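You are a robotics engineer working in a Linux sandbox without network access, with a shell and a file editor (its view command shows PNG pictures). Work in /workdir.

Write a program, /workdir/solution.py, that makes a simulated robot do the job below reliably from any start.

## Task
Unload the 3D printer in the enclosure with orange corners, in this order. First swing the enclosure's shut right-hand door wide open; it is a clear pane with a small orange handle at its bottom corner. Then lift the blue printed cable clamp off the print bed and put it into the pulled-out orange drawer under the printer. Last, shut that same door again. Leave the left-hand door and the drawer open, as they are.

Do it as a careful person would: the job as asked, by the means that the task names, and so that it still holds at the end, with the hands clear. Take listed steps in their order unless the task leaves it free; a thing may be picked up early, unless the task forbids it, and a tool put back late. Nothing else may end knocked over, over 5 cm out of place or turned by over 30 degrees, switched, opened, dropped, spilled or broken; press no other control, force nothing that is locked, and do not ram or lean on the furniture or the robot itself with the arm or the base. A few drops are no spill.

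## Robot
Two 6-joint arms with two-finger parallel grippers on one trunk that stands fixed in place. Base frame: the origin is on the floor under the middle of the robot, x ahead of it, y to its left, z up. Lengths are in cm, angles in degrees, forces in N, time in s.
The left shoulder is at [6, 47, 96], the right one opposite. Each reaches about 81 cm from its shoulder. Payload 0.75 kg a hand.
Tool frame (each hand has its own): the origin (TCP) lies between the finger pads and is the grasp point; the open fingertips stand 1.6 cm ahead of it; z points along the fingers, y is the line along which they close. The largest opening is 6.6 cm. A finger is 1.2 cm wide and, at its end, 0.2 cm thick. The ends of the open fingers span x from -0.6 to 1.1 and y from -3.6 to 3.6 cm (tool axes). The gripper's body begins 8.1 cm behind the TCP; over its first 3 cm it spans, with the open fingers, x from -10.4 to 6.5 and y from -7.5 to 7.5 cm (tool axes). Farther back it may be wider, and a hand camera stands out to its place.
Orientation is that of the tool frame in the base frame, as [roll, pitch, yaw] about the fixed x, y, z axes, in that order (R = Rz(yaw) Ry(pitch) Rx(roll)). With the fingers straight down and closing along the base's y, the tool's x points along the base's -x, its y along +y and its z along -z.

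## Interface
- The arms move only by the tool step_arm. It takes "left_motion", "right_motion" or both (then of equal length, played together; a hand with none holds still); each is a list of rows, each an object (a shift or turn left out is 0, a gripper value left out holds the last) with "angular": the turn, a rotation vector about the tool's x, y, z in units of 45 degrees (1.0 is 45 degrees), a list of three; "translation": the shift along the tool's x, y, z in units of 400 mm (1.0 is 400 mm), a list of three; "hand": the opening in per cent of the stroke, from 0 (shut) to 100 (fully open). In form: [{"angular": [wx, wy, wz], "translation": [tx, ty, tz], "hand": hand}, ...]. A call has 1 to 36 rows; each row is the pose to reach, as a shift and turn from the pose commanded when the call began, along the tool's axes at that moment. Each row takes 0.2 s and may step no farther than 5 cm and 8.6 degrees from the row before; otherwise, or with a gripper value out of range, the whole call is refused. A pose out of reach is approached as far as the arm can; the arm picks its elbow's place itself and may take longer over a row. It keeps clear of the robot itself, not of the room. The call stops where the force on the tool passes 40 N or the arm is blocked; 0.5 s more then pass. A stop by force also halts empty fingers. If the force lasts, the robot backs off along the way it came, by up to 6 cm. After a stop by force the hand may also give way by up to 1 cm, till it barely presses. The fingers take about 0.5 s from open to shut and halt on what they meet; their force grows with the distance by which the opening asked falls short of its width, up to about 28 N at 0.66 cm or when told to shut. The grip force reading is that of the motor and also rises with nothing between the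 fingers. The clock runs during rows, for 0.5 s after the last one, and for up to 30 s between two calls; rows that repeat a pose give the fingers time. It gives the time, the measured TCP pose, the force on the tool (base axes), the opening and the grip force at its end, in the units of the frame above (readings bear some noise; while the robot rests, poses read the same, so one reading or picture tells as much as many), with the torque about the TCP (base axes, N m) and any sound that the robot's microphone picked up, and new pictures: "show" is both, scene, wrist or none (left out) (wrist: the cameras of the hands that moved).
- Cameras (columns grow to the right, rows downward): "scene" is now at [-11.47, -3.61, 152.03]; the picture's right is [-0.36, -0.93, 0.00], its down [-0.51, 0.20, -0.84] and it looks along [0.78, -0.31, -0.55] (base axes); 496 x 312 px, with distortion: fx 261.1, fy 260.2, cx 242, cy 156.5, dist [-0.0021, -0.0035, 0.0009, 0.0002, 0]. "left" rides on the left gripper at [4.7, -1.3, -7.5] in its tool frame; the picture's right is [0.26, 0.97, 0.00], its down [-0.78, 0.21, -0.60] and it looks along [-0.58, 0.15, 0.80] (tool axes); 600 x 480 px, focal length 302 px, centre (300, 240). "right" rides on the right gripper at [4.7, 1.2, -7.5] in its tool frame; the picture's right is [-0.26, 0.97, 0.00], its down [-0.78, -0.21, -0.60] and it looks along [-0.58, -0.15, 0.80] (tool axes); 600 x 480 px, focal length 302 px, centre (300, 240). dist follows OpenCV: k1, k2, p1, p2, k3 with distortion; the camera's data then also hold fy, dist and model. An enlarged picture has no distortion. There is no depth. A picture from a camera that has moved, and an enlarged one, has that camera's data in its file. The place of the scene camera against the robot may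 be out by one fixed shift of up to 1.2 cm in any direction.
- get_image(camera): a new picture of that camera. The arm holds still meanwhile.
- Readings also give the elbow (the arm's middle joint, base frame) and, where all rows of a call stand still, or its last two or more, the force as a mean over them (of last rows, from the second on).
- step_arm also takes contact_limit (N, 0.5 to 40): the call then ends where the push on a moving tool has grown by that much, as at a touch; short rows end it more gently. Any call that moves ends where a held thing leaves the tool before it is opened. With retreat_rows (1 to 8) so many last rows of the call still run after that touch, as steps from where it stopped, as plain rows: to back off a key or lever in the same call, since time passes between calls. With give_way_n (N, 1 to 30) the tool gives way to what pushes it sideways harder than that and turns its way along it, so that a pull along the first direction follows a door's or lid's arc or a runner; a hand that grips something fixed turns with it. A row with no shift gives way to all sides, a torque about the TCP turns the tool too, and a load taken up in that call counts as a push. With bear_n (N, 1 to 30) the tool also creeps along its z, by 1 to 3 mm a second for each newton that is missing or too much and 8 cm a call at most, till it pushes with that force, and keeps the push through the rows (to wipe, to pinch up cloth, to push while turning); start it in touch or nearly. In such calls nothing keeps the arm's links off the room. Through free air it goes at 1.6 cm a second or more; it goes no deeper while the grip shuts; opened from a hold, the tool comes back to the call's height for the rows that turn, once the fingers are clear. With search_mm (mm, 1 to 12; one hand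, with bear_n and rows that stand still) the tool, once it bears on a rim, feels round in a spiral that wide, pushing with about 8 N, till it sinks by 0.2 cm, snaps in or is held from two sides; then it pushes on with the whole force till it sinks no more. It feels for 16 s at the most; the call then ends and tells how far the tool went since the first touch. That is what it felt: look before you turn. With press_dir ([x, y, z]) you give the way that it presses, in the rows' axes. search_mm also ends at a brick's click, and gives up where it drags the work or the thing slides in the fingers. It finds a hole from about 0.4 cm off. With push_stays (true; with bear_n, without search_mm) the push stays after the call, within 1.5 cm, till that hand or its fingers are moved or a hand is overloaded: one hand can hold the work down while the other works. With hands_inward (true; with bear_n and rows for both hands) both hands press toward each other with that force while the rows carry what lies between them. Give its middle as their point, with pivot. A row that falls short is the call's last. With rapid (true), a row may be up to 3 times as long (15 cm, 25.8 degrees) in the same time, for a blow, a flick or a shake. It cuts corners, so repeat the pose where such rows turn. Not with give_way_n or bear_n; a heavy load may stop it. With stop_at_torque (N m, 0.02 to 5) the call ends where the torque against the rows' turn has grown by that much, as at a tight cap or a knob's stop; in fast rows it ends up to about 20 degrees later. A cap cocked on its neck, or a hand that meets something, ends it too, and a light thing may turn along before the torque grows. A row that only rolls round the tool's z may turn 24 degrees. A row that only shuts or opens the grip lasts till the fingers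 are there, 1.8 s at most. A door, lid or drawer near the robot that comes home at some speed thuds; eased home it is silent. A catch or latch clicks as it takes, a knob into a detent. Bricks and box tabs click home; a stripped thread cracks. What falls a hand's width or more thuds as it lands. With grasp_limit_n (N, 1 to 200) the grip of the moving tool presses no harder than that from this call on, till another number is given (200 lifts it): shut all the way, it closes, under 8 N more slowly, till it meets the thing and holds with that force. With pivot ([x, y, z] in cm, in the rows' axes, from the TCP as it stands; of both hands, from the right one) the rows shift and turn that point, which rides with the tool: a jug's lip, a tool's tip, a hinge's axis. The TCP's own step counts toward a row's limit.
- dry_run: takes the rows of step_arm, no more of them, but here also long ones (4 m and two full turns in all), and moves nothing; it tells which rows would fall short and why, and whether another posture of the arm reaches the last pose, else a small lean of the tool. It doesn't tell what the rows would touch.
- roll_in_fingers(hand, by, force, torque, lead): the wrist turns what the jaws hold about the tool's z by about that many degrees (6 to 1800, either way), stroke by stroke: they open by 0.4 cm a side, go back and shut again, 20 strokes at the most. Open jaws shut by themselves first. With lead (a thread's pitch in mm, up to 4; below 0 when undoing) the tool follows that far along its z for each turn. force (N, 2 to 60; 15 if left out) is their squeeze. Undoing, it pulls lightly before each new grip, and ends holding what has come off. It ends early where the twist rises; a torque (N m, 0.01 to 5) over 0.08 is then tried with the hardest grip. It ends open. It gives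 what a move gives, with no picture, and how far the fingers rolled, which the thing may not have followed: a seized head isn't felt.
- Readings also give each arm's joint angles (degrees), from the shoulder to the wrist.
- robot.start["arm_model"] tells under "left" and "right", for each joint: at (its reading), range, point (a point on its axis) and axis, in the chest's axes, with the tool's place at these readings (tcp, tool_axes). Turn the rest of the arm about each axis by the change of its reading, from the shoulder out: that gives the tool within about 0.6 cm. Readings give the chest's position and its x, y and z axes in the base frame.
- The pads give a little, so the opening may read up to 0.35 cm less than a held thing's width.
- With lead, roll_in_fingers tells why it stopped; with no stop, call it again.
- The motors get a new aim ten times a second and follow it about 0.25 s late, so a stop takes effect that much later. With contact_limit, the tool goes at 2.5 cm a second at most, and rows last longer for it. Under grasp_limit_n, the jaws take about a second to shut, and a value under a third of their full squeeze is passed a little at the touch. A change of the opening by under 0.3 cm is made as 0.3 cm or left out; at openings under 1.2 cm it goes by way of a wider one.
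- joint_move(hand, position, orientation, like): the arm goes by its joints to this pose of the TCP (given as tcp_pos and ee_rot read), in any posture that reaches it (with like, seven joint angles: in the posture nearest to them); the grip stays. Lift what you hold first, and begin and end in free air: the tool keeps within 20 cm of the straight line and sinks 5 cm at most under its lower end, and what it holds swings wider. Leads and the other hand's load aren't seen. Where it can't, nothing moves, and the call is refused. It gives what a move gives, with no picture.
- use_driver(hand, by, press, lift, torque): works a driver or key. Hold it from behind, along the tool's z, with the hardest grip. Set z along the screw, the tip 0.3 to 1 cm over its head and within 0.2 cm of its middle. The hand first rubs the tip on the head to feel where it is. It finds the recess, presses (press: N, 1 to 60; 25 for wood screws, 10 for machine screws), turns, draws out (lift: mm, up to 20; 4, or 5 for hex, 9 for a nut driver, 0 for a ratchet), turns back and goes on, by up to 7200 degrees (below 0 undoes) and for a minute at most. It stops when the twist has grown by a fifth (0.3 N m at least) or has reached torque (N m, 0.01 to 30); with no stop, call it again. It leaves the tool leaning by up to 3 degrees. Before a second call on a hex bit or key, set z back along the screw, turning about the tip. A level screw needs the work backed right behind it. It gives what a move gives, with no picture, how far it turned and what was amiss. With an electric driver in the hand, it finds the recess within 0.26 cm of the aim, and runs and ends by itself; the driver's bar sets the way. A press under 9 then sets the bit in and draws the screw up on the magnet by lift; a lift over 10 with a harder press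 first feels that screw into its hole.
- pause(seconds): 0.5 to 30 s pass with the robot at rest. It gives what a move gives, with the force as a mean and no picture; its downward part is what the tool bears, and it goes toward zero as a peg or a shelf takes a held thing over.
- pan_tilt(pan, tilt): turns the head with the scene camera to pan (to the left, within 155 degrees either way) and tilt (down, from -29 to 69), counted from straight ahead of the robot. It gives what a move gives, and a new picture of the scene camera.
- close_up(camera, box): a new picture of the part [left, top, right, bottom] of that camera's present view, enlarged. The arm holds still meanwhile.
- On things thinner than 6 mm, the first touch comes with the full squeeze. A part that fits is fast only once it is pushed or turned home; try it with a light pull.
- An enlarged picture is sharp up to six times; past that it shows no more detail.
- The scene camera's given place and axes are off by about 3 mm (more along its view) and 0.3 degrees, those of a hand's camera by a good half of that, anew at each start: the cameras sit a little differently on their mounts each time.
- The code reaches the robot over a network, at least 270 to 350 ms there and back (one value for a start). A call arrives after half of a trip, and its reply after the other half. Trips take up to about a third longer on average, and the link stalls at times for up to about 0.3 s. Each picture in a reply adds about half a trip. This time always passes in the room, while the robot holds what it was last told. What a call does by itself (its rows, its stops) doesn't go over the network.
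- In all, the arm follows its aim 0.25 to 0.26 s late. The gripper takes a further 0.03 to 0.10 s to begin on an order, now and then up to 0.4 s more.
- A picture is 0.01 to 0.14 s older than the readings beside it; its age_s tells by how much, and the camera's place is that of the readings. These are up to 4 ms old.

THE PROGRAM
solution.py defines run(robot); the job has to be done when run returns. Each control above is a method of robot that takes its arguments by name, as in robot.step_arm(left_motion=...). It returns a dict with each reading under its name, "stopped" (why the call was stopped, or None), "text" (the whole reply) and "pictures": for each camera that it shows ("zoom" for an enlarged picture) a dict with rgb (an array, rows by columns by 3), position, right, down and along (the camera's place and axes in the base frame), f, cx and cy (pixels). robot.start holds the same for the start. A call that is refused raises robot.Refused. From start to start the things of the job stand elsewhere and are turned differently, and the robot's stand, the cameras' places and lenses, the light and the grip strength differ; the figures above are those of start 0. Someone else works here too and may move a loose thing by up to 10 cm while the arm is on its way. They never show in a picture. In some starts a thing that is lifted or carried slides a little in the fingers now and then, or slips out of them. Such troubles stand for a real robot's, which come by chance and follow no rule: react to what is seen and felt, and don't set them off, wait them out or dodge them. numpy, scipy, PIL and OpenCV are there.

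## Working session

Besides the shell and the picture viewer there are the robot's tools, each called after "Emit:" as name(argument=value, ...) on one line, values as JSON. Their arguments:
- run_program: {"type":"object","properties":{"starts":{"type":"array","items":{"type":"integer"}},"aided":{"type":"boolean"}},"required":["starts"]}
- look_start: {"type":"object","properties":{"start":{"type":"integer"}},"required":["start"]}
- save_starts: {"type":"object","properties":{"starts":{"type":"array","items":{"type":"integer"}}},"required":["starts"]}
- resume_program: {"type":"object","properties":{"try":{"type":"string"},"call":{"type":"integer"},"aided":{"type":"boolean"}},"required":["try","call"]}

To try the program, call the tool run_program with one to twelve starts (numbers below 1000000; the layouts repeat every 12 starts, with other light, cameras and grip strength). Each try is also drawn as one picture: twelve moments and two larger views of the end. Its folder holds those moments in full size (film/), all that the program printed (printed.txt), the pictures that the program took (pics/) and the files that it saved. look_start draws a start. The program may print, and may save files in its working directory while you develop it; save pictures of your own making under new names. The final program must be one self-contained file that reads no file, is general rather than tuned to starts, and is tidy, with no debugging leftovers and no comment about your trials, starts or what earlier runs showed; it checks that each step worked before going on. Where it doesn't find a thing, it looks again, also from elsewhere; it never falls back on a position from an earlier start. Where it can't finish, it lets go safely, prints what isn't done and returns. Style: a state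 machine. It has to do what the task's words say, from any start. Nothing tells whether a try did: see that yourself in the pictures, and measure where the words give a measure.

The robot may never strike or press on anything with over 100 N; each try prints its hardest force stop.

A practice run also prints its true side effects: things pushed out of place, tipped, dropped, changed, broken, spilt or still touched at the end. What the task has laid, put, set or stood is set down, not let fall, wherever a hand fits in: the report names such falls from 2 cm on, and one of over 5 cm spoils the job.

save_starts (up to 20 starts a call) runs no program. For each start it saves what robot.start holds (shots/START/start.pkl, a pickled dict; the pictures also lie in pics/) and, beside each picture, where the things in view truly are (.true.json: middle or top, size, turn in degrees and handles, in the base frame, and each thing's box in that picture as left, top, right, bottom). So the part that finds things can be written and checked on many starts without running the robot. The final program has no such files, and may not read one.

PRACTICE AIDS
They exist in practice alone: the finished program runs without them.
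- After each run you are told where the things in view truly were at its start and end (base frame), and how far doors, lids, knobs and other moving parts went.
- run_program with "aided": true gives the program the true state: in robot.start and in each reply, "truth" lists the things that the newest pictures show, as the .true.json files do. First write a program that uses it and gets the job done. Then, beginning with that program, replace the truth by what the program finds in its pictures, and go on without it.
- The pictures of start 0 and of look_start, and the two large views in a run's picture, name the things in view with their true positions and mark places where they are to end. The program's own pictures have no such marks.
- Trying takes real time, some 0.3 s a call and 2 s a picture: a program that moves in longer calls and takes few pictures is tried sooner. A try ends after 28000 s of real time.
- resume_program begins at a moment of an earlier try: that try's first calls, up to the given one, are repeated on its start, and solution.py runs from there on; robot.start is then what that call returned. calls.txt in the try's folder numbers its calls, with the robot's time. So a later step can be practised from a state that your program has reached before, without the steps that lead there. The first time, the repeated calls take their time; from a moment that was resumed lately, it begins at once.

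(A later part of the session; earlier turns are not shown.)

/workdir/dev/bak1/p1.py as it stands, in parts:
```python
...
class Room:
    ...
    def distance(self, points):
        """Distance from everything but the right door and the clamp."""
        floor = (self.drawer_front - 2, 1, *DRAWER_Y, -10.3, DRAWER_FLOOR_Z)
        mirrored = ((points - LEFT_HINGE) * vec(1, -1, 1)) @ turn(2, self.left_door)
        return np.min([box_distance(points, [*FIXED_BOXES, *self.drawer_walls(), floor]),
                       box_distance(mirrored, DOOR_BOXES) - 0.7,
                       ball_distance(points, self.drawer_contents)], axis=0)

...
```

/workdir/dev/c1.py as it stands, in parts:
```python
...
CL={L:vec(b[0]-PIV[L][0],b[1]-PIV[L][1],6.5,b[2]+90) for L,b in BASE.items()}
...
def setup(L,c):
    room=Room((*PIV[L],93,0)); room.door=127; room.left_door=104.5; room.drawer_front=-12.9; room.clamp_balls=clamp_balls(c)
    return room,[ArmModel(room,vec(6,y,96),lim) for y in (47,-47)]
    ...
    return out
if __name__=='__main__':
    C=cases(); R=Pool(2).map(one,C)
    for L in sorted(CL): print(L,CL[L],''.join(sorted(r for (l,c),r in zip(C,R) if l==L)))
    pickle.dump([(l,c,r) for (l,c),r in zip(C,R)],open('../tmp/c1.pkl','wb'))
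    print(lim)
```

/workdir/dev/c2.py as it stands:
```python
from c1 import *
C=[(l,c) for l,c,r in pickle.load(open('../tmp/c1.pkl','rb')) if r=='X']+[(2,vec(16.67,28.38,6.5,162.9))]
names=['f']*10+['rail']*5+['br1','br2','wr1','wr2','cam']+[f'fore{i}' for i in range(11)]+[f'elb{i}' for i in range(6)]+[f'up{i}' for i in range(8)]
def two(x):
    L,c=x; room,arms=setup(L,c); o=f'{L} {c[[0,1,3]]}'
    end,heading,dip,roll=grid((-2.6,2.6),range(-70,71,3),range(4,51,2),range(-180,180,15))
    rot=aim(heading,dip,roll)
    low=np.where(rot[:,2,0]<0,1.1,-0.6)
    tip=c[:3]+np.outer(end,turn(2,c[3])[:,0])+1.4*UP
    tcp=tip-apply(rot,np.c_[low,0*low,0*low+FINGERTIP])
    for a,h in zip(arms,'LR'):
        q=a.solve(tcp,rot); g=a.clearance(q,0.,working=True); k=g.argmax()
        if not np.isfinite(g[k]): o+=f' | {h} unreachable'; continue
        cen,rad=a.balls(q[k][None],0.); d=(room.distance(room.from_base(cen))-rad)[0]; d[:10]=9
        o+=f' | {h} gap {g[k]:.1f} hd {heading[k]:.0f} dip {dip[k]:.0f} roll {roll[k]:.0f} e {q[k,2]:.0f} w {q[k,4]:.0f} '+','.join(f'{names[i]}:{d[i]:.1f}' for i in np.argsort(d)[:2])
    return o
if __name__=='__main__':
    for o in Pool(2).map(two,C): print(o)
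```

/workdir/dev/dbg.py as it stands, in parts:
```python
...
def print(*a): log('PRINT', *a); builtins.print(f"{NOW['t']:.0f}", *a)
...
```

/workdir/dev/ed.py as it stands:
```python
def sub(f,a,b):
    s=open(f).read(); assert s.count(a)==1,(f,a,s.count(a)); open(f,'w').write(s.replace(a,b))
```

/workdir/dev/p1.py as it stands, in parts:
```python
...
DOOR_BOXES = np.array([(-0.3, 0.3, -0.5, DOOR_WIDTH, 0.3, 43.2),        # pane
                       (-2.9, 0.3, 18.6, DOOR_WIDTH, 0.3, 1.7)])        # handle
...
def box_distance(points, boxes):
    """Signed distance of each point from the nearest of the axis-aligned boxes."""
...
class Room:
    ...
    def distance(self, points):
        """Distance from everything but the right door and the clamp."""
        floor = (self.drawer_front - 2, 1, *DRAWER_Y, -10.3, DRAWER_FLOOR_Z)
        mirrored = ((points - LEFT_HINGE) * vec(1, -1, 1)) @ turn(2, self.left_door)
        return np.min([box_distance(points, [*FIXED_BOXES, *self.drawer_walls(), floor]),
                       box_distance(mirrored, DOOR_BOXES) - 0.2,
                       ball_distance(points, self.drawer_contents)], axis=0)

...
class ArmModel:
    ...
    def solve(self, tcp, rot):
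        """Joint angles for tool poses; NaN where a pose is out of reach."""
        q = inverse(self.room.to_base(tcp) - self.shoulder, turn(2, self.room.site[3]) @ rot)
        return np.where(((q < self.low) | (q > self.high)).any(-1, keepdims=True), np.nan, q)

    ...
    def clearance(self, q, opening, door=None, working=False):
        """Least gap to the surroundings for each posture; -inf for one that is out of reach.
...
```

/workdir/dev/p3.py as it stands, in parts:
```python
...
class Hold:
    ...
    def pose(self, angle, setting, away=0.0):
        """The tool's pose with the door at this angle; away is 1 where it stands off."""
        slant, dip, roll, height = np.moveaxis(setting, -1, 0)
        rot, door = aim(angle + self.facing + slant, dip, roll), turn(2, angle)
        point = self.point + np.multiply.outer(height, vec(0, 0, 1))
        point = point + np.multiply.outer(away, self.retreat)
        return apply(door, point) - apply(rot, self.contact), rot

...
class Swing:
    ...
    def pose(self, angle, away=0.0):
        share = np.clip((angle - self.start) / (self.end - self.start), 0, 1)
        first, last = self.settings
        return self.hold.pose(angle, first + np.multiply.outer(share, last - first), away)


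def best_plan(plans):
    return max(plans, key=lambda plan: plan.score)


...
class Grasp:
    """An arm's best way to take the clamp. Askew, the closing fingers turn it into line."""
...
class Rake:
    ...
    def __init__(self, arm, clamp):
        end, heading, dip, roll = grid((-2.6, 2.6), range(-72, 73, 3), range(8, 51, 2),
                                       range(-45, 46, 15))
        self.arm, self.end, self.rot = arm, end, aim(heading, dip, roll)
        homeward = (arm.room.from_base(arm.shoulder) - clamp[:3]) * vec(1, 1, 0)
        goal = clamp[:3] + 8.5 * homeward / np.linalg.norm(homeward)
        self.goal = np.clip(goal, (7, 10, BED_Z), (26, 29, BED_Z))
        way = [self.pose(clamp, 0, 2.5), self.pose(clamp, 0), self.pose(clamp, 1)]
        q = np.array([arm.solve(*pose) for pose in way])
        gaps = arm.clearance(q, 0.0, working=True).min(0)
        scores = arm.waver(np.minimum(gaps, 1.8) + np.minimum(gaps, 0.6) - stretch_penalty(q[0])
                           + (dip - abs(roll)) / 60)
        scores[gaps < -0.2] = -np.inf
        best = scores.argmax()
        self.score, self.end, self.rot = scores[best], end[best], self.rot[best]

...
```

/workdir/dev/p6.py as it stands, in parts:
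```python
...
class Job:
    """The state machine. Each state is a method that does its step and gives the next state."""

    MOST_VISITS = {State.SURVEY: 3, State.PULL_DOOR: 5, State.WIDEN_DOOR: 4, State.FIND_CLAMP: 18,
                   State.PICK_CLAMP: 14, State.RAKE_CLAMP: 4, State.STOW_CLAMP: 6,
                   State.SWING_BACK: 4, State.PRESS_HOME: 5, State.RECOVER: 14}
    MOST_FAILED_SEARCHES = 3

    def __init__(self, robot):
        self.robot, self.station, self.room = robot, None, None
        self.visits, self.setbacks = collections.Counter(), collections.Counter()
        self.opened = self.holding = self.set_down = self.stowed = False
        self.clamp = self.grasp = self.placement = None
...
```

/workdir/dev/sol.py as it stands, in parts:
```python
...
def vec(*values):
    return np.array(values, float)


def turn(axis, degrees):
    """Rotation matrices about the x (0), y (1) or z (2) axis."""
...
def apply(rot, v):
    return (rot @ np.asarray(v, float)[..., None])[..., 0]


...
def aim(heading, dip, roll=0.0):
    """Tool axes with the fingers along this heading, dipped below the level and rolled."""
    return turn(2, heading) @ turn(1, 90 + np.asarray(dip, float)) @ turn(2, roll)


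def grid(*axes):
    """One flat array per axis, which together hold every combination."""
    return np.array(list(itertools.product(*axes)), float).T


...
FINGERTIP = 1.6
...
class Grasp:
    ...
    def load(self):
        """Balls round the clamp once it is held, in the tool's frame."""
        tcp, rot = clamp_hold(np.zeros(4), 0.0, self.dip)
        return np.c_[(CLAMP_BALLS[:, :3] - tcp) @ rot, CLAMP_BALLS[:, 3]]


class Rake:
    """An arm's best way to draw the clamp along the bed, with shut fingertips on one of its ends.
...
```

```bash
cd /workdir/dev && cat > e61.py <<'EOF'
from ed import sub
sub('p1.py', 'box_distance(mirrored, DOOR_BOXES) - 0.2,', 'box_distance(mirrored, DOOR_BOXES) - 0.7,')
sub('p3.py', 'scores[gaps < -0.2] = -np.inf', 'scores[gaps < -0.6] = -np.inf')
sub('p6.py', 'State.RAKE_CLAMP: 4', 'State.RAKE_CLAMP: 6')
EOF
PYTHONPATH=. python e61.py && ./build.sh dbg.py x_resume.py && time python c1.py | head -12 && python c2.py; cat > c9.py <<'EOF'
from c1 import *
for L in sorted(CL):
    room,arms=setup(L,CL[L]); g=best_plan(Grasp(a,CL[L]) for a in arms)
    if np.isfinite(g.score):
        q=g.arm.solve(*g.pose(CL[L])); print(L,'LR'[arms.index(g.arm)],round(g.score,1),g.skew,g.dip,g.arm.clearance(q[None],5.5,working=True))
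    else: print(L,'rake')
EOF
python c9.py
```

```text
0 [  8.6  23.7   6.5 -15. ] ........rrrrrrtttttttttt
1 [ 13.8  12.7   6.5 -50. ] ........................
2 [  8.6  28.    6.5 -18. ] ........rrrrrrrrrrrrtttt
3 [ 9.5 15.   6.5 47. ] ..........rrtttttttttttt
4 [ 17.1  28.    6.5 -64. ] ...............ttttttttt
5 [  6.5  26.    6.5 -37. ] ..rrrttttttttttttttttttt
6 [10.6 17.8  6.5 24. ] .............rrrrrrttttt
7 [ 10.8  21.3   6.5 116. ] .rrrtttttttttttttttttttt
8 [ 14.3  24.1   6.5 148. ] ..rrrrrttttttttttttttttt
9 [14.4 16.3  6.5 13. ] .......................t
10 [ 11.   18.5   6.5 154. ] ........................
11 [14.3 21.8  6.5  0. ] ...............rtttttttt
2 [ 16.7  28.4 162.9] | L gap -0.2 hd 5 dip 16 roll -30 e 61 w 50 fore9:-0.2,cam:-0.1 | R unreachable
0 L 1.5 0.0 42.0 [1.9]
1 L 1.8 0.0 56.0 [1.8]
2 L 0.7 16.0 32.0 [1.9]
3 R 1.4 -12.0 54.0 [1.8]
4 L 1.1 16.0 64.0 [1.7]
5 L 0.6 28.0 38.0 [1.9]
6 R 1.3 0.0 36.0 [1.9]
7 L 0.5 32.0 42.0 [1.7]
8 R -0.0 48.0 40.0 [1.8]
9 L 1.8 0.0 56.0 [1.8]
10 L 1.8 0.0 56.0 [1.8]
11 R 1.3 4.0 42.0 [1.9]
real	0m20.299s
user	0m32.092s
sys	0m1.780s
```

Emit:
resume_program(try="045_start314", call=50, aided=true)

```text
start 314: the program ran to its end; ended at 429 s after 99 calls; force stops 1, the hardest at 40 N; side effects: none; picture: runs/053_start314/film.png
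truly, at the start (base frame, cm): orange enclosure right door middle [49.4, -8.9, 114.6], turned to 0.0 degrees (shut 0.0, open 130.0); blue cable clamp middle [58.0, 8.4, 100.5], turned -108.0 degrees; orange tool drawer middle [45.3, -7.4, 84.0], slid to 13.0 (shut 0.0, open 16.0); orange enclosure left door middle [39.1, 27.4, 114.6], turned to 105.0 degrees (shut 0.0, open 130.0); orange enclosure power button middle [49.0, 27.7, 97.9], slid to -0.0 (shut 0.0, open 0.3); black enclosure left door middle [44.3, -51.1, 123.0], turned to 99.0 degrees (shut 0.0, open 130.0); hex key middle [41.0, -7.2, 83.3], turned -86.0 degrees; stubby screwdriver middle [47.5, -7.2, 84.7], turned -95.0 degrees; orange enclosure printer dial middle [52.7, 8.4, 96.9], turned to -50.0 degrees (shut -50.0, open 50.0); black enclosure power button middle [53.6, -50.0, 102.6], slid to -0.0 (shut 0.0, open 0.3); pink nozzle label middle [56.4, -47.4, 136.6], turned -90.0 degrees; textured steel sheet middle [65.2, -0.1, 99.5], turned -90.0 degrees; orange enclosure print bed middle [66.0, -0.1, 98.9], slid to -15.0 (shut -15.0, open 5.0)
truly, at the end (base frame, cm): orange enclosure right door middle [41.0, -26.2, 114.6], turned to 127.8 degrees (shut 0.0, open 130.0); blue cable clamp middle [65.3, 9.8, 100.5], turned -81.0 degrees; orange tool drawer middle [45.3, -7.4, 84.0], slid to 13.0 (shut 0.0, open 16.0); black enclosure left door middle [44.3, -51.1, 123.0], turned to 99.0 degrees (shut 0.0, open 130.0); orange enclosure left door middle [39.5, 28.6, 114.6], turned to 111.7 degrees (shut 0.0, open 130.0); black enclosure power button middle [53.6, -50.0, 102.6], slid to -0.0 (shut 0.0, open 0.3); orange enclosure power button middle [49.0, 27.7, 97.9], slid to -0.0 (shut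 0.0, open 0.3); pink nozzle label middle [56.4, -47.4, 136.6], turned -90.0 degrees; black enclosure printer dial middle [56.8, -69.8, 101.4], turned to -50.0 degrees (shut -50.0, open 50.0)
truly, parts that move: orange enclosure right door turns from 0 (shut) to 130 (open) degrees: 0 at the start, 0 to 127.8 on the way, 127.8 at the end; orange tool drawer slides from 0 (shut) to 160 (open) mm: 130 at the start, 130 to 130 on the way, 130 at the end; orange enclosure left door turns from 0 (shut) to 130 (open) degrees: 105 at the start, 105 to 111.7 on the way, 111.7 at the end; orange enclosure power button slides from 0 (shut) to 3 (open) mm: -0 at the start, -0 to -0 on the way, -0 at the end; black enclosure left door turns from 0 (shut) to 130 (open) degrees: 99 at the start, 99 to 99 on the way, 99 at the end; orange enclosure printer dial turns from -50 (shut) to 50 (open) degrees: -50 at the start, -50 to -50 on the way, -50 at the end; black enclosure power button slides from 0 (shut) to 3 (open) mm: -0 at the start, -0 to -0 on the way, -0 at the end; orange enclosure print bed slides from -150 (shut) to 50 (open) mm: -150 at the start, -150 to -149.3 on the way, -149.9 at the end
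173 Setback in RAKE_CLAMP: the left arm stopped in row 6 (left hand): the force on the tool passed its limit at 40 N (the readings are from after the stop); the commanded pose is now the measured one
429 Not done: stowing the clamp, shutting the door
```

```bash
cd /workdir/runs/053_start314 && grep -v -E '^ *[0-9]+   (fit|setting|sightings|grasp|route|door)' log.txt | cut -c1-210 | sed -n 1,110p
```

```text
  137 == SURVEY 
  140 == FIND_CLAMP 
  140   clamp [ 16.22  28.51   6.5  160.  ] -> [ 16.65  28.4    6.5  162.97] overlap 0.77 -> 0.87 
  140 == PICK_CLAMP 
  140 == RAKE_CLAMP 
  140   rake left score -0.1 end 2.6 [ 9.47 29.    6.5 ] [ 0.95  0.1  -0.31]
  140   rake right score -inf end -2.6 [10.35 22.69  6.5 ] [ 0.31 -0.94 -0.14]
  160   l p=[-8.48 19.99  9.58] miss=[-0.48 -0.01 -0.42] e=64 up=1 trim=[0.48 0.01 0.42] F=[ 2. -4.  6.] w=6.6 
  162   l p=[-14.1   20.28   9.87] miss=[-0.1   0.28 -0.13] e=64 up=0 trim=[ 0.59 -0.27  0.49] F=[ 1.  1. -8.] w=6.6 
  162   calib site [ 49.93 -20.44  92.61  -0.34] off [ 0.08 -0.37 -0.31 -5.17 -3.38 -3.58] mount [-0.02  0.03  0.02  0.04  0.   -0.02] chi 10.2
  165   grip 0 -> 0.0 
  168   l p=[12.59 28.35 13.08] miss=[-0.29 -1.23  1.27] e=47 up=1 trim=[ 0.88  0.89 -0.71] F=[-28.  25.   0.] w=0.0  MOVED orange enclosure left door 105.0 -> 106.7
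  168   clamp [ 16.65  28.4    6.5  162.97] -> [ 17.36  28.     7.13 162.9 ] overlap 0.46 -> 0.88  TRUE clamp [16.7 28.3  7.5] yaw -16 tilt 0 door 127.8
  171   l p=[13.25 29.03 12.14] miss=[-0.35 -0.16  1.01] e=49 up=1 trim=[ 1.2   1.06 -1.7 ] F=[-16.   9.  11.] w=0.0  MOVED orange enclosure left door 106.7 -> 108.0
  173 STOP stopped in row 6 (left hand): the force on the tool passed its limit at 40 N (the readings are from after the stop); the commanded pose is now the measured one
  173   l p=[13.09 28.72 11.57] miss=[-0.5  -0.46  0.44] e=50 up=1 trim=[0. 0. 0.] F=[-11.   8.  -2.] w=0.0  MOVED orange enclosure left door 108.0 -> 108.1
  173 PRINT Setback in RAKE_CLAMP: the left arm stopped in row 6 (left hand): the force on the tool passed its limit at 40 N (the readings are from after the stop); the commanded pose is now the measured one
  173 == RECOVER  TRUE clamp [16.7 28.3  7.5] yaw -16 tilt 0 door 127.8
  174   grip 1.5 -> 1.5 
  178   l p=[ 9.65 28.99 13.51] miss=[ 0.41  0.56 -0.26] e=59 up=0 trim=[0. 0. 0.] F=[ 18. -20.  -0.] w=1.5 T MOVED orange enclosure left door 108.1 -> 111.3
  193   l p=[-29.79  67.41  19.43] miss=[-0.1   0.14  0.01] e=115 up=0 trim=[ 0.12 -0.13 -0.01] F=[ 7. -2.  7.] w=1.5 
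  193 == FIND_CLAMP  TRUE clamp [16.7 28.3  7.5] yaw -16 tilt 0 door 127.8
  193   clamp [ 16.25  28.49   6.5  160.  ] -> [ 16.64  28.4    6.5  162.97] overlap 0.78 -> 0.87  TRUE clamp [16.7 28.3  7.5] yaw -16 tilt 0 door 127.8
  193 == PICK_CLAMP  TRUE clamp [16.7 28.3  7.5] yaw -16 tilt 0 door 127.8
  193 == RAKE_CLAMP  TRUE clamp [16.7 28.3  7.5] yaw -16 tilt 0 door 127.8
  193   rake left score -0.1 end 2.6 [ 9.47 29.    6.5 ] [ 0.93  0.1  -0.34]
  193   rake right score -inf end -2.6 [10.37 22.67  6.5 ] [ 0.31 -0.94 -0.14]
  200   grip 0 -> 0.0 
  217   l p=[13.71 29.85 11.55] miss=[ 0.71  0.52 -0.39] e=46 up=1 trim=[-0.57 -0.66  0.39] F=[-5.  3.  2.] w=0.0  MOVED orange enclosure left door 111.3 -> 111.7
  217   clamp [ 16.64  28.4    6.5  162.97] -> [ 17.13  27.87   7.35 162.45] overlap 0.40 -> 0.78  TRUE clamp [16.7 28.3  7.5] yaw -16 tilt 0 door 127.8
  219   l p=[13.42 28.68 11.18] miss=[-0.07 -0.14 -0.31] e=42 up=1 trim=[-0.49 -0.54  0.69] F=[-18.  21.  -3.] w=0.0 
  221   l p=[13.46 28.88 11.99] miss=[-0.03  0.06  0.5 ] e=43 up=0 trim=[-0.48 -0.59  0.54] F=[ 22. -23.   0.] w=0.0 
  222   l p=[13.5  28.88 12.08] miss=[0.01 0.06 0.59] e=42 up=0 trim=[-0.47 -0.67 -0.05] F=[ 5. -6. -2.] w=0.0 
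  224   l p=[13.53 28.89 12.2 ] miss=[0.04 0.07 0.71] e=42 up=0 trim=[-0.5  -0.75 -0.76] F=[ 14. -16.   3.] w=0.0 
  226   l p=[13.79 29.04 10.4 ] miss=[0.3  0.22 2.11] e=47 up=1 trim=[-0.5  -0.75 -0.76] F=[ 10. -14.  21.] w=0.0 T MOVED orange enclosure print bed -15.0 -> -14.93
  233   l p=[ 8.81 29.42  8.55] miss=[0.51 0.26 1.1 ] e=66 up=0 trim=[-0.5  -0.75 -0.76] F=[ 18. -14.   6.] w=0.0 T MOVED orange enclosure print bed -14.93 -> -15.0
  235   l p=[ 8.25 29.04 11.33] miss=[-0.06 -0.12 -1.12] e=62 up=0 trim=[-0.44 -0.59  0.31] F=[ 2. -0. -7.] w=0.0 
  237   l p=[ 8.37 29.08 12.38] miss=[ 0.06 -0.09 -0.06] e=60 up=0 trim=[-0.49 -0.52  0.37] F=[ 0.  0. -9.] w=0.0 
  237 == FIND_CLAMP  TRUE clamp [16.7 28.2  7.5] yaw -16 tilt 0 door 127.8
  249   l p=[-30.32  66.87  19.75] miss=[-0.63 -0.4   0.33] e=115 up=0 trim=[ 0.09 -0.15  0.03] F=[ 7. -3.  7.] w=0.0 
  249   clamp [ 16.26  28.46   6.5  160.  ] -> [ 16.69  28.35   6.5  163.02] overlap 0.77 -> 0.87  TRUE clamp [16.7 28.2  7.5] yaw -16 tilt 0 door 127.8
  249 == PICK_CLAMP  TRUE clamp [16.7 28.2  7.5] yaw -16 tilt 0 door 127.8
  249 == RAKE_CLAMP  TRUE clamp [16.7 28.2  7.5] yaw -16 tilt 0 door 127.8
  249   rake left score -0.2 end 2.6 [ 9.52 29.    6.5 ] [ 0.93  0.1  -0.34]
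  249   rake right score -inf end -2.6 [10.41 22.63  6.5 ] [ 0.31 -0.94 -0.14]
  249   grip 0 -> 0.0 
  263   l p=[13.76 29.66 11.87] miss=[ 0.72  0.39 -0.08] e=46 up=1 trim=[-0.62 -0.54  0.13] F=[-7.  5.  2.] w=0.0 
  263   clamp [ 16.69  28.35   6.5  163.02] -> [ 17.19  27.81   7.3  162.18] overlap 0.42 -> 0.79  TRUE clamp [16.7 28.2  7.5] yaw -16 tilt 0 door 127.8
  266   l p=[13.45 28.83 10.87] miss=[-0.1   0.06 -0.57] e=43 up=1 trim=[-0.52 -0.6   0.68] F=[-13.  15.  -1.] w=0.0 
  267   l p=[13.63 28.6  11.95] miss=[ 0.07 -0.17  0.51] e=41 up=0 trim=[-0.62 -0.47  0.53] F=[-1.  0. -8.] w=0.0 
  269   l p=[13.54 28.93 11.22] miss=[-0.02  0.16 -0.23] e=43 up=0 trim=[-0.6  -0.63  0.74] F=[ 23. -25.   2.] w=0.0 
  270   l p=[13.57 28.86 11.35] miss=[ 0.02  0.09 -0.1 ] e=42 up=0 trim=[-0.6  -0.73  0.83] F=[ 2. -0. -6.] w=0.0 
  273   l p=[13.75 28.85 10.44] miss=[0.19 0.08 2.19] e=45 up=1 trim=[-0.6  -0.73  0.83] F=[ 1. -2. 12.] w=0.0 T
  280   l p=[ 8.34 28.78  8.51] miss=[-0.01 -0.39  1.07] e=65 up=0 trim=[-0.6  -0.73  0.83] F=[ 16. -17.   1.] w=0.0 T
  282   l p=[ 8.36 28.95 12.67] miss=[ 0.01 -0.21  0.23] e=59 up=0 trim=[-0.6  -0.55  0.61] F=[-0.  1. -8.] w=0.0 
  282 == FIND_CLAMP  TRUE clamp [16.8 28.2  7.5] yaw -16 tilt 0 door 127.8
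  293   l p=[-30.22  67.06  20.18] miss=[-0.53 -0.21  0.76] e=114 up=0 trim=[-0.12 -0.36 -0.17] F=[ 1. -2. -6.] w=0.0 
  293   clamp [ 16.3   28.45   6.5  160.  ] -> [ 16.71  28.34   6.5  163.11] overlap 0.77 -> 0.87  TRUE clamp [16.8 28.2  7.5] yaw -16 tilt 0 door 127.8
  293 == PICK_CLAMP  TRUE clamp [16.8 28.2  7.5] yaw -16 tilt 0 door 127.8
  293 == RAKE_CLAMP  TRUE clamp [16.8 28.2  7.5] yaw -16 tilt 0 door 127.8
  293   rake left score -0.2 end 2.6 [ 9.54 29.    6.5 ] [ 0.93  0.1  -0.34]
  293   rake right score -inf end -2.6 [10.43 22.61  6.5 ] [ 0.31 -0.94 -0.14]
  293   grip 0 -> 0.0 
  310   l p=[13.39 29.25 11.04] miss=[ 0.33 -0.01 -0.9 ] e=46 up=0 trim=[-0.45 -0.35  0.74] F=[ 14. -15.  -1.] w=0.0 
  310   clamp [ 16.71  28.34   6.5  163.11] -> [ 17.18  27.82   7.25 162.65] overlap 0.41 -> 0.75  TRUE clamp [16.8 28.2  7.5] yaw -16 tilt 0 door 127.8
  312   l p=[13.69 28.56 11.5 ] miss=[ 0.15 -0.2   0.11] e=41 up=1 trim=[-0.57 -0.26  0.67] F=[-18.  22.  -3.] w=0.0 
  314   l p=[13.5  28.8  11.39] miss=[-0.03  0.04  0.  ] e=43 up=0 trim=[-0.54 -0.33  0.68] F=[ 24. -24.  -1.] w=0.0 
  316   l p=[13.51 29.04 10.39] miss=[-0.02  0.28  2.2 ] e=47 up=1 trim=[-0.54 -0.33  0.68] F=[ 12. -14.  16.] w=0.0 T
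  323   l p=[ 8.38 29.14  8.52] miss=[-0.   -0.03  1.07] e=66 up=0 trim=[-0.54 -0.33  0.68] F=[ 15. -16.   1.] w=0.0 T
  325   l p=[ 8.18 29.16 12.44] miss=[-0.2   0.   -0.01] e=61 up=0 trim=[-0.39 -0.41  0.68] F=[-0.  0. -8.] w=0.0 
  325 == FIND_CLAMP  TRUE clamp [16.8 28.2  7.5] yaw -16 tilt 0 door 127.8
  338   l p=[-30.19  67.13  20.09] miss=[-0.5  -0.15  0.68] e=114 up=0 trim=[ 0.08 -0.27 -0.  ] F=[ 8. -0.  8.] w=0.0 
  338   clamp [ 16.3   28.46   6.5  160.  ] -> [ 16.72  28.34   6.5  163.05] overlap 0.77 -> 0.87  TRUE clamp [16.8 28.2  7.5] yaw -16 tilt 0 door 127.8
  338 == PICK_CLAMP  TRUE clamp [16.8 28.2  7.5] yaw -16 tilt 0 door 127.8
  338 == RAKE_CLAMP  TRUE clamp [16.8 28.2  7.5] yaw -16 tilt 0 door 127.8
  338   rake left score -0.3 end 2.6 [ 9.55 29.    6.5 ] [ 0.93  0.1  -0.34]
  338   rake right score -inf end -2.6 [10.44 22.61  6.5 ] [ 0.31 -0.94 -0.14]
  338   grip 0 -> 0.0 
  356   l p=[13.48 29.68 11.29] miss=[ 0.41  0.42 -0.66] e=46 up=1 trim=[-0.32 -0.69  0.65] F=[-20.  20.  -4.] w=0.0 
  356   clamp [ 16.72  28.34   6.5  163.05] -> [ 17.23  27.86   7.32 163.51] overlap 0.40 -> 0.78  TRUE clamp [16.8 28.2  7.5] yaw -16 tilt 0 door 127.8
  358   l p=[13.68 28.61 11.44] miss=[ 0.11 -0.15 -0.03] e=40 up=1 trim=[-0.41 -0.58  0.69] F=[-20.  21.  -3.] w=0.0 
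  361   l p=[13.53 28.59 10.15] miss=[-0.04 -0.17  1.89] e=45 up=0 trim=[-0.41 -0.58  0.69] F=[ 18. -20.   5.] w=0.0 T
  368   l p=[ 8.49 28.9   8.51] miss=[ 0.1  -0.26  1.07] e=65 up=0 trim=[-0.41 -0.58  0.69] F=[ 14. -17.   1.] w=0.0 T
  370   l p=[ 8.42 29.01 12.53] miss=[ 0.04 -0.15  0.08] e=59 up=0 trim=[-0.44 -0.46  0.61] F=[-0.  1. -8.] w=0.0 
  370 == FIND_CLAMP  TRUE clamp [15.7 29.5  7.5] yaw 7 tilt 0 door 127.8
  384   l p=[-30.02  67.07  19.9 ] miss=[-0.33 -0.21  0.48] e=114 up=1 trim=[-0.13 -0.26  0.12] F=[ 4. -2.  7.] w=0.0 
  384   clamp [15.2  29.63  6.5  10.  ] -> [15.69 29.64  6.5   9.79] overlap 0.75 -> 0.83  TRUE clamp [15.7 29.5  7.5] yaw 7 tilt 0 door 127.8
  384 == PICK_CLAMP  TRUE clamp [15.7 29.5  7.5] yaw 7 tilt 0 door 127.8
  384 == RAKE_CLAMP  TRUE clamp [15.7 29.5  7.5] yaw 7 tilt 0 door 127.8
  384   rake left score 0.6 end -2.6 [ 8.48 29.    6.5 ] [ 0.91  0.1  -0.41]
  384   rake right score -inf end -2.6 [ 9.52 23.79  6.5 ] [ 0.31 -0.94 -0.14]
  384   grip 0 -> 0.0 
  401   l p=[12.53 29.37 11.4 ] miss=[ 0.42  0.28 -0.66] e=45 up=1 trim=[-0.54 -0.53  0.78] F=[-21.  20.  -4.] w=0.0 
  401   clamp [15.69 29.64  6.5   9.79] -> [15.62 29.06  7.5   9.62] overlap 0.34 -> 0.78  TRUE clamp [15.7 29.5  7.5] yaw 7 tilt 0 door 127.8
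  403   l p=[12.01 28.6  11.73] miss=[-0.04  0.08 -0.03] e=43 up=1 trim=[-0.49 -0.63  0.8 ] F=[-19.  22.  -4.] w=0.0 
  406   l p=[12.18 28.42  9.75] miss=[ 0.13 -0.1   1.2 ] e=47 up=1 trim=[-0.49 -0.63  0.8 ] F=[ 13. -14.  13.] w=0.0 T
  412   l p=[ 7.55 28.63  8.53] miss=[ 0.07 -0.26  0.98] e=64 up=0 trim=[-0.49 -0.63  0.8 ] F=[ 14. -17.   1.] w=0.0 T
  414   l p=[ 7.56 28.75 12.71] miss=[ 0.08 -0.15  0.15] e=58 up=0 trim=[-0.55 -0.51  0.65] F=[ 0.  0. -8.] w=0.0 
  414 == FIND_CLAMP  TRUE clamp [15.9 29.4  7.5] yaw 9 tilt 0 door 127.8
  425   l p=[-30.33  67.05  20.06] miss=[-0.64 -0.22  0.64] e=114 up=0 trim=[ 0.03 -0.31 -0.01] F=[ 2. -1. -8.] w=0.0 
  425   clamp [15.38 29.56  6.5  10.  ] -> [15.84 29.65  6.5   9.85] overlap 0.78 -> 0.84  TRUE clamp [15.9 29.4  7.5] yaw 9 tilt 0 door 127.8
  425 == PICK_CLAMP  TRUE clamp [15.9 29.4  7.5] yaw 9 tilt 0 door 127.8
  425 == RAKE_CLAMP  TRUE clamp [15.9 29.4  7.5] yaw 9 tilt 0 door 127.8
  425 == GIVE_UP  TRUE clamp [15.9 29.4  7.5] yaw 9 tilt 0 door 127.8
  429   grip 1.5 -> 1.5 
  429 PRINT Not done: stowing the clamp, shutting the door
```

```bash
cd /workdir/runs && grep -l "RAKE_CLAMP" */log.txt | tr '\n' ' '; echo; for f in $(grep -l "RAKE_CLAMP" */log.txt | grep -v -E '045_|052_|053_'); do echo $f; grep -E '  rake .*score -?[0-9]|== (RAKE|FIND)|PRINT' $f | cut -c1-130 | head -14; done; cd ../dev; grep -n -A16 "^def clamp_at" p2.py; grep -n "CLAMP" p2.py | head
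```

```text
025_start36/log.txt 025_start38/log.txt 025_start44/log.txt 043_start300/log.txt 045_start307/log.txt 045_start314/log.txt 052_start314/log.txt 053_start314/log.txt 
025_start36/log.txt
   98 == FIND_CLAMP  TRUE clamp [ 8.6 23.7  7.5] yaw -15 tilt 0 door 128.2
   98 == RAKE_CLAMP  TRUE clamp [ 8.6 23.7  7.5] yaw -15 tilt 0 door 128.2
   98   rake left score 2.3 end 2.4 [ 7.   28.85  6.5 ] [ 0.84 -0.07 -0.53]
   98   rake right score 2.1 end 2.4 [ 7.   18.02  6.5 ] [ 0.64  0.64 -0.44]
  131 == FIND_CLAMP  TRUE clamp [ 9.  24.9  7.8] yaw -13 tilt 87 door 128.2
  184 == FIND_CLAMP  TRUE clamp [-3.5  9.1 -8.7] yaw -75 tilt 87 door 128.2
025_start38/log.txt
  104 == FIND_CLAMP  TRUE clamp [ 8.6 28.   7.5] yaw -18 tilt 0 door 127.1
  104 == RAKE_CLAMP  TRUE clamp [ 8.6 28.   7.5] yaw -18 tilt 0 door 127.1
  104   rake left score 2.3 end 2.4 [ 7.  29.   6.5] [ 0.81  0.3  -0.5 ]
  104   rake right score 2.2 end 2.4 [ 7.  21.8  6.5] [ 0.64  0.64 -0.44]
  136 == FIND_CLAMP  TRUE clamp [ 9.  28.3  7.5] yaw -21 tilt 0 door 127.1
  194 == FIND_CLAMP  TRUE clamp [-6.  12.4 -9. ] yaw -73 tilt 0 door 127.1
025_start44/log.txt
  116 == FIND_CLAMP  TRUE clamp [14.3 24.1  7.5] yaw 148 tilt 0 door 129.5
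  116 == RAKE_CLAMP  TRUE clamp [14.3 24.1  7.5] yaw 148 tilt 0 door 129.5
  116   rake right score 2.5 end 2.4 [ 7.85 18.48  6.5 ] [ 0.63  0.44 -0.64]
  155 == FIND_CLAMP  TRUE clamp [ 9.9 17.5  7.5] yaw 149 tilt 0 door 129.5
  218 == FIND_CLAMP  TRUE clamp [-6.5 12.6 -9. ] yaw 103 tilt 0 door 129.5
043_start300/log.txt
  103 == FIND_CLAMP 
  124 PRINT Setback in PICK_CLAMP: the clamp is no longer where it was
  137 == FIND_CLAMP 
  166 == FIND_CLAMP 
  174 == RAKE_CLAMP 
  174   rake right score 0.7 end -2.4 [ 9.23 13.63  6.5 ] [ 0.83  0.39 -0.41]
  214 == FIND_CLAMP 
  265 == FIND_CLAMP 
  348 PRINT Done: the clamp is in the drawer and the door is shut.
104:def clamp_at(pose):
105-    """The clamp at this x, y, height of its foot and direction of its length."""
106-    return moved(CLAMP, turn(2, pose[3]), pose[:3])
107-
108-
109-def colour_layers(rgb):
110-    """How strongly each pixel shows each colour, and how surely it has it (from 0 to 1).
111-
112-    Bright light washes orange out, and makes the dark things round it glow.
113-    """
114-    r, g, b = cv2.GaussianBlur(rgb.astype(np.float32), (0, 0), 0.8).transpose(2, 0, 1)
115-    orange = r - 1.3 * g - 0.2 * b + np.clip(2.5 * (r - 200), 0, 130)
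116-    tint = np.array([0 * r, orange, (g + b) / 2 - 1.25 * r, b - 0.9 * g - r / 2])
117-    brightness = np.maximum(np.maximum(r, g), b)
118-    glare = 0.7 * cv2.dilate(r * (orange > 40), np.ones((21, 21)))
119-    washed_out = np.minimum((r - 235) / 12, (r - b - 45) / 25)
120-    purity = tint / (brightness + 20)
81:CLAMP = [  # along x, standing on z = 0: its waist, its two ends and their four posts
106:    return moved(CLAMP, turn(2, pose[3]), pose[:3])
```

```bash
cd /workdir/runs && n=0; m=0; for f in 0[2-4]*_start*/log.txt; do n=$((n+1)); if grep -q "no longer where" $f; then m=$((m+1)); echo -n "$(dirname $f) "; fi; done; echo; echo $m of $n; ls 053_start314/pics | sed -n 1,60p | tr '\n' ' '
```

```text
023_start24 023_start32 029_start117 029_start124 030_start205 030_start215 030_start216 032_start221 032_start248 033_start221 033_start264 033_start265 034_start273 034_start276 035_start283 035_start287 035_start289 036_start293 043_start297 043_start300 043_start301 044_start211 044_start302 044_start305 045_start307 045_start309 045_start314 
27 of 112
067_zoom.json 067_zoom.png 068_scene.json 068_scene.png 069_scene.json 069_scene.png 070_zoom.json 070_zoom.png 071_zoom.json 071_zoom.png 072_zoom.json 072_zoom.png 073_zoom.json 073_zoom.png 074_zoom.json 074_zoom.png 075_zoom.json 075_zoom.png 076_zoom.json 076_zoom.png 077_zoom.json 077_zoom.png 081_left.json 081_left.png 083_left.json 083_left.png 087_left.json 087_left.png 093_zoom.json 093_zoom.png 097_zoom.json 097_zoom.png 098_zoom.json 098_zoom.png 099_zoom.json 099_zoom.png 100_zoom.json 100_zoom.png 106_left.json 106_left.png 119_zoom.json 119_zoom.png 120_zoom.json 120_zoom.png 121_zoom.json 121_zoom.png 125_left.json 125_left.png 136_zoom.json 136_zoom.png 137_zoom.json 137_zoom.png 138_zoom.json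 138_zoom.png 142_left.json 142_left.png 151_zoom.json 151_zoom.png 152_zoom.json 152_zoom.png 
```

```bash
cd /workdir/runs && for f in 043_start300 045_start307; do echo $f; grep -E '  rake .*score -?[0-9]|== (RAKE|FIND)|PRINT|  clamp .* 6.5 .*->.* 6.5 ' $f/log.txt | cut -c1-130 | head -24; done; cd ../dev; sed -n 78,92p p2.py
```

```text
043_start300
  103 == FIND_CLAMP 
  103   clamp [  8.24  23.85   6.5  160.  ] -> [  8.54  23.78   6.5  163.97] overlap 0.79 -> 0.90 
  124   clamp [  8.54  23.78   6.5  163.97] -> [  8.54  23.78   6.5  163.97] overlap 0.00 -> 0.00 
  124 PRINT Setback in PICK_CLAMP: the clamp is no longer where it was
  137 == FIND_CLAMP 
  137   clamp [ 14.12  17.5    6.5  160.  ] -> [ 14.47  17.35   6.5  160.14] overlap 0.81 -> 0.90 
  166 == FIND_CLAMP 
  174   clamp [15.78 18.52  6.5  10.  ] -> [16.16 18.55  6.5   9.73] overlap 0.84 -> 0.90 
  174 == RAKE_CLAMP 
  174   rake right score 0.7 end -2.4 [ 9.23 13.63  6.5 ] [ 0.83  0.39 -0.41]
  214 == FIND_CLAMP 
  221   clamp [14.65 17.06  6.5  30.  ] -> [14.88 17.07  6.5  26.95] overlap 0.84 -> 0.92 
  265 == FIND_CLAMP 
  348 PRINT Done: the clamp is in the drawer and the door is shut.
045_start307
  126 == FIND_CLAMP 
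  126   clamp [ 10.58  21.31   6.5  110.  ] -> [ 10.8   21.29   6.5  114.77] overlap 0.86 -> 0.92 
  149   clamp [ 10.8   21.29   6.5  114.77] -> [ 10.8   21.29   6.5  114.77] overlap 0.00 -> 0.00 
  149 PRINT Setback in PICK_CLAMP: the clamp is no longer where it was
  166 == FIND_CLAMP 
  166   clamp [ 14.33  25.96   6.5  110.  ] -> [ 14.6   25.95   6.5  112.87] overlap 0.87 -> 0.93 
  166 == RAKE_CLAMP 
  166   rake left score 2.5 end 2.4 [ 7.07 29.    6.5 ] [ 0.71  0.12 -0.69]
  206 == FIND_CLAMP 
  220   clamp [  8.28  26.69   6.5  120.  ] -> [  8.48  26.65   6.5  119.37] overlap 0.88 -> 0.93 
  254 == FIND_CLAMP 
  268   clamp [ 11.31  27.29   6.5  160.  ] -> [ 11.71  27.22   6.5  164.09] overlap 0.78 -> 0.90 
  320 == FIND_CLAMP 
  415 PRINT Done: the clamp is in the drawer and the door is shut.
           for z in (0.43, 1.05)], ORANGE),
    block(ORANGE, -0.54, 0.24, -0.41, 5.02, 0.34, 2.32)]        # lower hinge
LEFT_DOOR = [Solid(solid.points * vec(1, -1, 1), solid.colour) for solid in DOOR]
CLAMP = [  # along x, standing on z = 0: its waist, its two ends and their four posts
    block(BLUE, -1.8, 1.8, -0.87, 0.87, 0.0, 1.1),
    *(Solid([(end * x, side * y, z) for x, y in ((1.6, 1.24), (3.25, 1.24), (3.47, 0.55))
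             for side in (-1, 1) for z in (0.0, 1.1)], BLUE) for end in (-1, 1)),
    *(block(BLUE, x - 0.76, x + 0.76, y - 0.3, y + 0.3, 0.0, 1.83)
      for x in (-2.5, 2.5) for y in (-0.88, 0.88))]
FINGERS = [Solid([(x, side * y, z) for z, xs, ys in ((1.75, (-0.7, 1.2), (-0.15, 0.5)),
                                                     (-7.0, (-2.2, 2.3), (-0.15, 5.0)))
                  for x in xs for y in ys], HIDDEN) for side in (-1, 1)]


def door_at(angle):
```

View /workdir/runs/053_start314/pics/106_left.png

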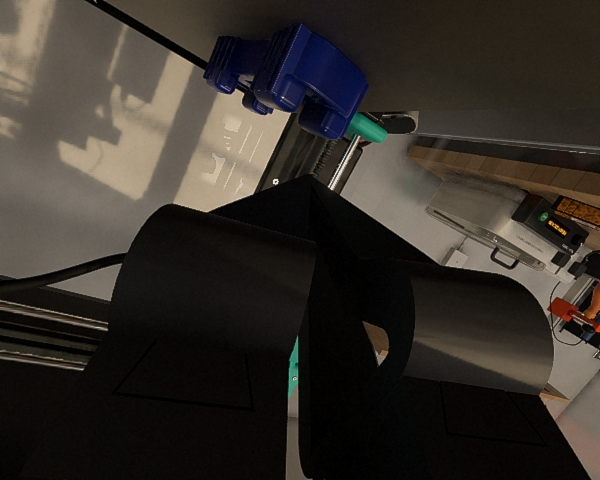

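```bash
cd /workdir/dev && cat > c10.py <<'EOF'
from c1 import *
C=[(l,c) for l,c,r in pickle.load(open('../tmp/c1.pkl','rb')) if r in 'rX']+[(2,vec(16.67,28.38,6.5,162.9)),(0,vec(16.16,18.55,6.5,9.7)),(7,vec(14.6,25.95,6.5,112.9))]
def two(x):
    L,c=x; room,arms=setup(L,c); o=f'{L:2d} {c[0]:5.1f} {c[1]:5.1f} {c[3]:5.0f}'
    r=best_plan(Rake(a,c) for a in arms); q=r.arm.solve(*r.pose(c,0)); rot=r.rot
    o+=f' rake {"LR"[arms.index(r.arm)]} gap {r.arm.clearance(q[None],0.,working=True)[0]:4.1f} dip {np.degrees(np.arcsin(-rot[2,2])):3.0f} roll {np.degrees(np.arctan2(rot[2,1],-rot[2,0])):4.0f}'
    flip,skew,dip,roll=grid((0,180),range(-48,49,4),range(6,61,2),(-20,-10,0,10,20))
    rot=aim(c[3]+flip+skew,dip,roll)
    tip=c[:3]+apply(turn(2,c[3]+flip),vec(-2.3,0,0.7))
    tcp=tip-apply(rot,vec(1.1,0,FINGERTIP))
    for lim in (16,32,48):
        best=(-9,)
        for a,h in zip(arms,'LR'):
            q=a.solve(tcp,rot); g=a.clearance(q,4.5,working=True); g[np.abs(skew)>lim]=-9; s=np.minimum(g,1.8)-np.abs(roll)/40-np.abs(skew)/60; k=s.argmax()
            if s[k]>best[0]: best=(s[k],f' | {h} gap {g[k]:4.1f} sk {skew[k]:3.0f} dip {dip[k]:2.0f} r {roll[k]:3.0f}')
        o+=best[1] if len(best)>1 else ' | none                        '
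    return o
if __name__=='__main__':
    for o in Pool(2).map(two,C): print(o)
EOF
python c10.py
```

```text
 0  14.2  21.8   -13 rake L gap  1.6 dip  24 roll  -30 | L gap  1.3 sk  -4 dip 28 r -20 | L gap  1.3 sk  -4 dip 28 r -20 | L gap  1.3 sk  -4 dip 28 r -20
 0  17.0  25.2   -12 rake L gap  0.6 dip  20 roll  -30 | L gap -0.1 sk   0 dip 26 r   0 | L gap -0.1 sk   0 dip 26 r   0 | L gap -0.1 sk   0 dip 26 r   0
 0  16.7  21.7   -16 rake L gap  0.5 dip  20 roll  -30 | L gap -0.2 sk  -4 dip 24 r -10 | L gap -0.2 sk  -4 dip 24 r -10 | L gap -0.2 sk  -4 dip 24 r -10
 0  16.6  28.2   -10 rake L gap  1.0 dip  22 roll  -30 | L gap  0.2 sk   8 dip 28 r   0 | L gap  0.2 sk   8 dip 28 r   0 | L gap  0.2 sk   8 dip 28 r   0
 0  16.5  24.1   -20 rake L gap  1.0 dip  22 roll  -30 | L gap -0.1 sk   4 dip 26 r   0 | L gap -0.1 sk   4 dip 26 r   0 | L gap -0.1 sk   4 dip 26 r   0
 0  16.9  27.1   -18 rake L gap  0.7 dip  22 roll  -30 | L gap -0.1 sk  12 dip 26 r   0 | L gap -0.1 sk  12 dip 26 r   0 | L gap -0.1 sk  12 dip 26 r   0
 2  15.0  29.4   -16 rake L gap  0.2 dip  24 roll    0 | L gap -0.4 sk  16 dip 24 r   0 | L gap -0.2 sk  24 dip 26 r   0 | L gap -0.2 sk  24 dip 26 r   0
 2  17.5  29.2   -15 rake L gap -0.5 dip  14 roll  -30 | L gap -1.3 sk  12 dip 16 r   0 | L gap -1.0 sk  20 dip 22 r   0 | L gap -1.0 sk  20 dip 22 r   0
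 2  17.3  29.8   -20 rake L gap -0.6 dip  18 roll  -15 | L gap -1.4 sk  16 dip 12 r   0 | L gap -0.9 sk  28 dip 22 r   0 | L gap -0.9 sk  28 dip 22 r   0
 2  15.5  23.9   -23 rake R gap  1.0 dip  22 roll   30 | L gap -0.5 sk  12 dip 24 r   0 | L gap -0.5 sk  12 dip 24 r   0 | L gap -0.5 sk  12 dip 24 r   0
 2  16.3  26.2   -22 rake L gap -0.2 dip  22 roll    0 | L gap -0.9 sk  16 dip 22 r   0 | L gap -0.6 sk  20 dip 24 r   0 | L gap -0.6 sk  20 dip 24 r   0
 2  14.8  28.1   -11 rake L gap  0.6 dip  20 roll  -30 | L gap -0.0 sk  16 dip 26 r   0 | L gap -0.0 sk  16 dip 26 r   0 | L gap -0.0 sk  16 dip 26 r   0
 2  16.6  26.2   -11 rake L gap -0.1 dip  18 roll  -30 | L gap -0.7 sk   8 dip 24 r   0 | L gap -0.7 sk   8 dip 24 r   0 | L gap -0.7 sk   8 dip 24 r   0
 2  13.7  27.3   -15 rake L gap  1.0 dip  22 roll    0 | L gap  0.6 sk  12 dip 22 r   0 | L gap  0.6 sk  12 dip 22 r   0 | L gap  0.6 sk  12 dip 22 r   0
 2  16.2  26.1   -17 rake L gap  0.1 dip  18 roll  -30 | L gap -0.7 sk  16 dip 24 r   0 | L gap -0.7 sk  16 dip 24 r   0 | L gap -0.7 sk  16 dip 24 r   0
 2  13.6  27.2   -13 rake L gap  1.1 dip  22 roll    0 | L gap  0.7 sk   8 dip 18 r   0 | L gap  0.7 sk   8 dip 18 r   0 | L gap  0.7 sk   8 dip 18 r   0
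 2  16.9  27.5   -24 rake L gap -0.5 dip  22 roll    0 | L gap -1.1 sk  16 dip 14 r   0 | L gap -1.0 sk  20 dip 14 r   0 | L gap -1.0 sk  20 dip 14 r   0
 2  13.6  28.1   -22 rake L gap  1.0 dip  22 roll    0 | L gap  0.3 sk  16 dip 14 r   0 | L gap  0.6 sk  24 dip 24 r   0 | L gap  0.6 sk  24 dip 24 r   0
 3   8.3   9.2    50 rake R gap  1.8 dip  44 roll    0 | R gap -1.3 sk -16 dip 56 r -10 | R gap -0.2 sk -24 dip 60 r -20 | R gap  0.2 sk -48 dip  6 r   0
 3  10.9   9.0    49 rake R gap  1.8 dip  32 roll    0 | R gap -2.5 sk -16 dip 32 r   0 | R gap  0.4 sk -32 dip 58 r -20 | R gap  0.6 sk -36 dip 60 r -20
 5  14.9  20.9   -34 rake R gap  1.7 dip  24 roll   15 | L gap -0.6 sk  16 dip 24 r   0 | L gap -0.5 sk  20 dip 24 r   0 | L gap -0.5 sk  20 dip 24 r   0
 5  15.8  24.4   -36 rake L gap -0.1 dip  20 roll  -15 | L gap -1.8 sk  16 dip 10 r   0 | L gap -0.6 sk  32 dip 24 r   0 | L gap -0.6 sk  32 dip 24 r   0
 5  14.8  29.5   -45 rake L gap  0.4 dip  14 roll  -45 | L gap -2.9 sk  -4 dip 16 r   0 | L gap -2.0 sk  32 dip  6 r   0 | L gap -0.5 sk  48 dip 24 r   0
 6  19.4  16.4    18 rake L gap  0.1 dip  18 roll  -30 | R gap -0.2 sk   4 dip 22 r  20 | R gap -0.2 sk   4 dip 22 r  20 | R gap -0.2 sk   4 dip 22 r  20
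 6  19.5  13.8    25 rake R gap  0.2 dip  18 roll   30 | R gap -0.3 sk  -8 dip 26 r   0 | R gap -0.3 sk  -8 dip 26 r   0 | R gap -0.3 sk  -8 dip 26 r   0
 6  18.1  11.2    30 rake R gap  1.3 dip  24 roll   30 | R gap -0.1 sk -16 dip 28 r   0 | R gap  0.6 sk -24 dip 30 r   0 | R gap  0.6 sk -24 dip 30 r   0
 6  18.2  15.5    20 rake L gap  0.6 dip  20 roll  -30 | R gap  0.1 sk   0 dip 26 r  10 | R gap  0.1 sk   0 dip 26 r  10 | R gap  0.1 sk   0 dip 26 r  10
 6  20.0  16.9    22 rake L gap -0.1 dip  16 roll  -30 | R gap -0.6 sk   4 dip 20 r  20 | R gap -0.6 sk   4 dip 20 r  20 | R gap -0.6 sk   4 dip 20 r  20
 6  17.7  20.7    24 rake L gap  0.8 dip  22 roll  -30 | R gap -0.6 sk  12 dip 20 r  20 | L gap  0.2 sk -24 dip 28 r   0 | L gap  0.2 sk -24 dip 28 r   0
 7  18.9  19.6   117 rake L gap  1.3 dip  30 roll    0 | L gap -2.1 sk  16 dip 24 r   0 | L gap -1.9 sk  20 dip 18 r   0 | L gap -0.2 sk  48 dip 30 r   0
 7  17.1  20.6   116 rake L gap  1.7 dip  34 roll    0 | L gap -2.0 sk  16 dip 30 r   0 | L gap -0.9 sk  32 dip 28 r   0 | L gap -0.2 sk  48 dip 26 r   0
 7  19.4  18.7   113 rake L gap  1.7 dip  26 roll  -30 | L gap -3.1 sk  16 dip 18 r   0 | L gap -2.4 sk  24 dip 16 r   0 | L gap -0.4 sk  48 dip 26 r   0
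 8  16.0  29.4   148 rake R gap  1.7 dip  30 roll   15 | L gap -3.0 sk -16 dip 10 r   0 | L gap -3.0 sk -16 dip 10 r   0 | R gap  0.3 sk  48 dip 24 r  20
 8  18.5  29.0   146 rake R gap  1.7 dip  26 roll   30 | L gap -3.1 sk -12 dip 38 r   0 | L gap -3.1 sk -12 dip 38 r   0 | R gap -1.3 sk  48 dip 16 r  20
 8  20.3  26.1   152 rake R gap  1.7 dip  26 roll   30 | L gap -3.3 sk   4 dip 34 r   0 | L gap -3.3 sk   4 dip 34 r   0 | R gap  0.9 sk  48 dip 28 r  20
 8  23.9  25.4   147 rake R gap  0.2 dip  18 roll   30 | L gap -3.2 sk -12 dip 32 r   0 | L gap -3.2 sk -12 dip 32 r   0 | R gap -2.1 sk  48 dip 12 r  20
 8  21.7  27.4   149 rake R gap  0.6 dip  20 roll   30 | L gap -3.1 sk -12 dip 32 r   0 | L gap -3.1 sk -12 dip 32 r   0 | R gap -1.3 sk  48 dip 16 r  20
11  18.7  29.0    -0 rake R gap  1.7 dip  26 roll   30 | R gap  0.1 sk  16 dip 24 r  20 | R gap  1.6 sk  32 dip 32 r  20 | R gap  1.6 sk  32 dip 32 r  20
 2  16.7  28.4   163 rake L gap -0.1 dip  16 roll  -30 | L gap -1.0 sk  12 dip 14 r   0 | L gap -0.8 sk  20 dip 24 r   0 | L gap -0.8 sk  20 dip 24 r   0
 0  16.2  18.6    10 rake R gap  1.5 dip  24 roll   30 | R gap  0.8 sk  12 dip 24 r  20 | R gap  0.8 sk  12 dip 24 r  20 | R gap  0.8 sk  12 dip 24 r  20
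 7  14.6  25.9   113 rake L gap  1.9 dip  34 roll    0 | L gap -3.0 sk  16 dip 50 r   0 | L gap -1.4 sk  32 dip 38 r   0 | L gap  0.8 sk  48 dip 32 r   0
```

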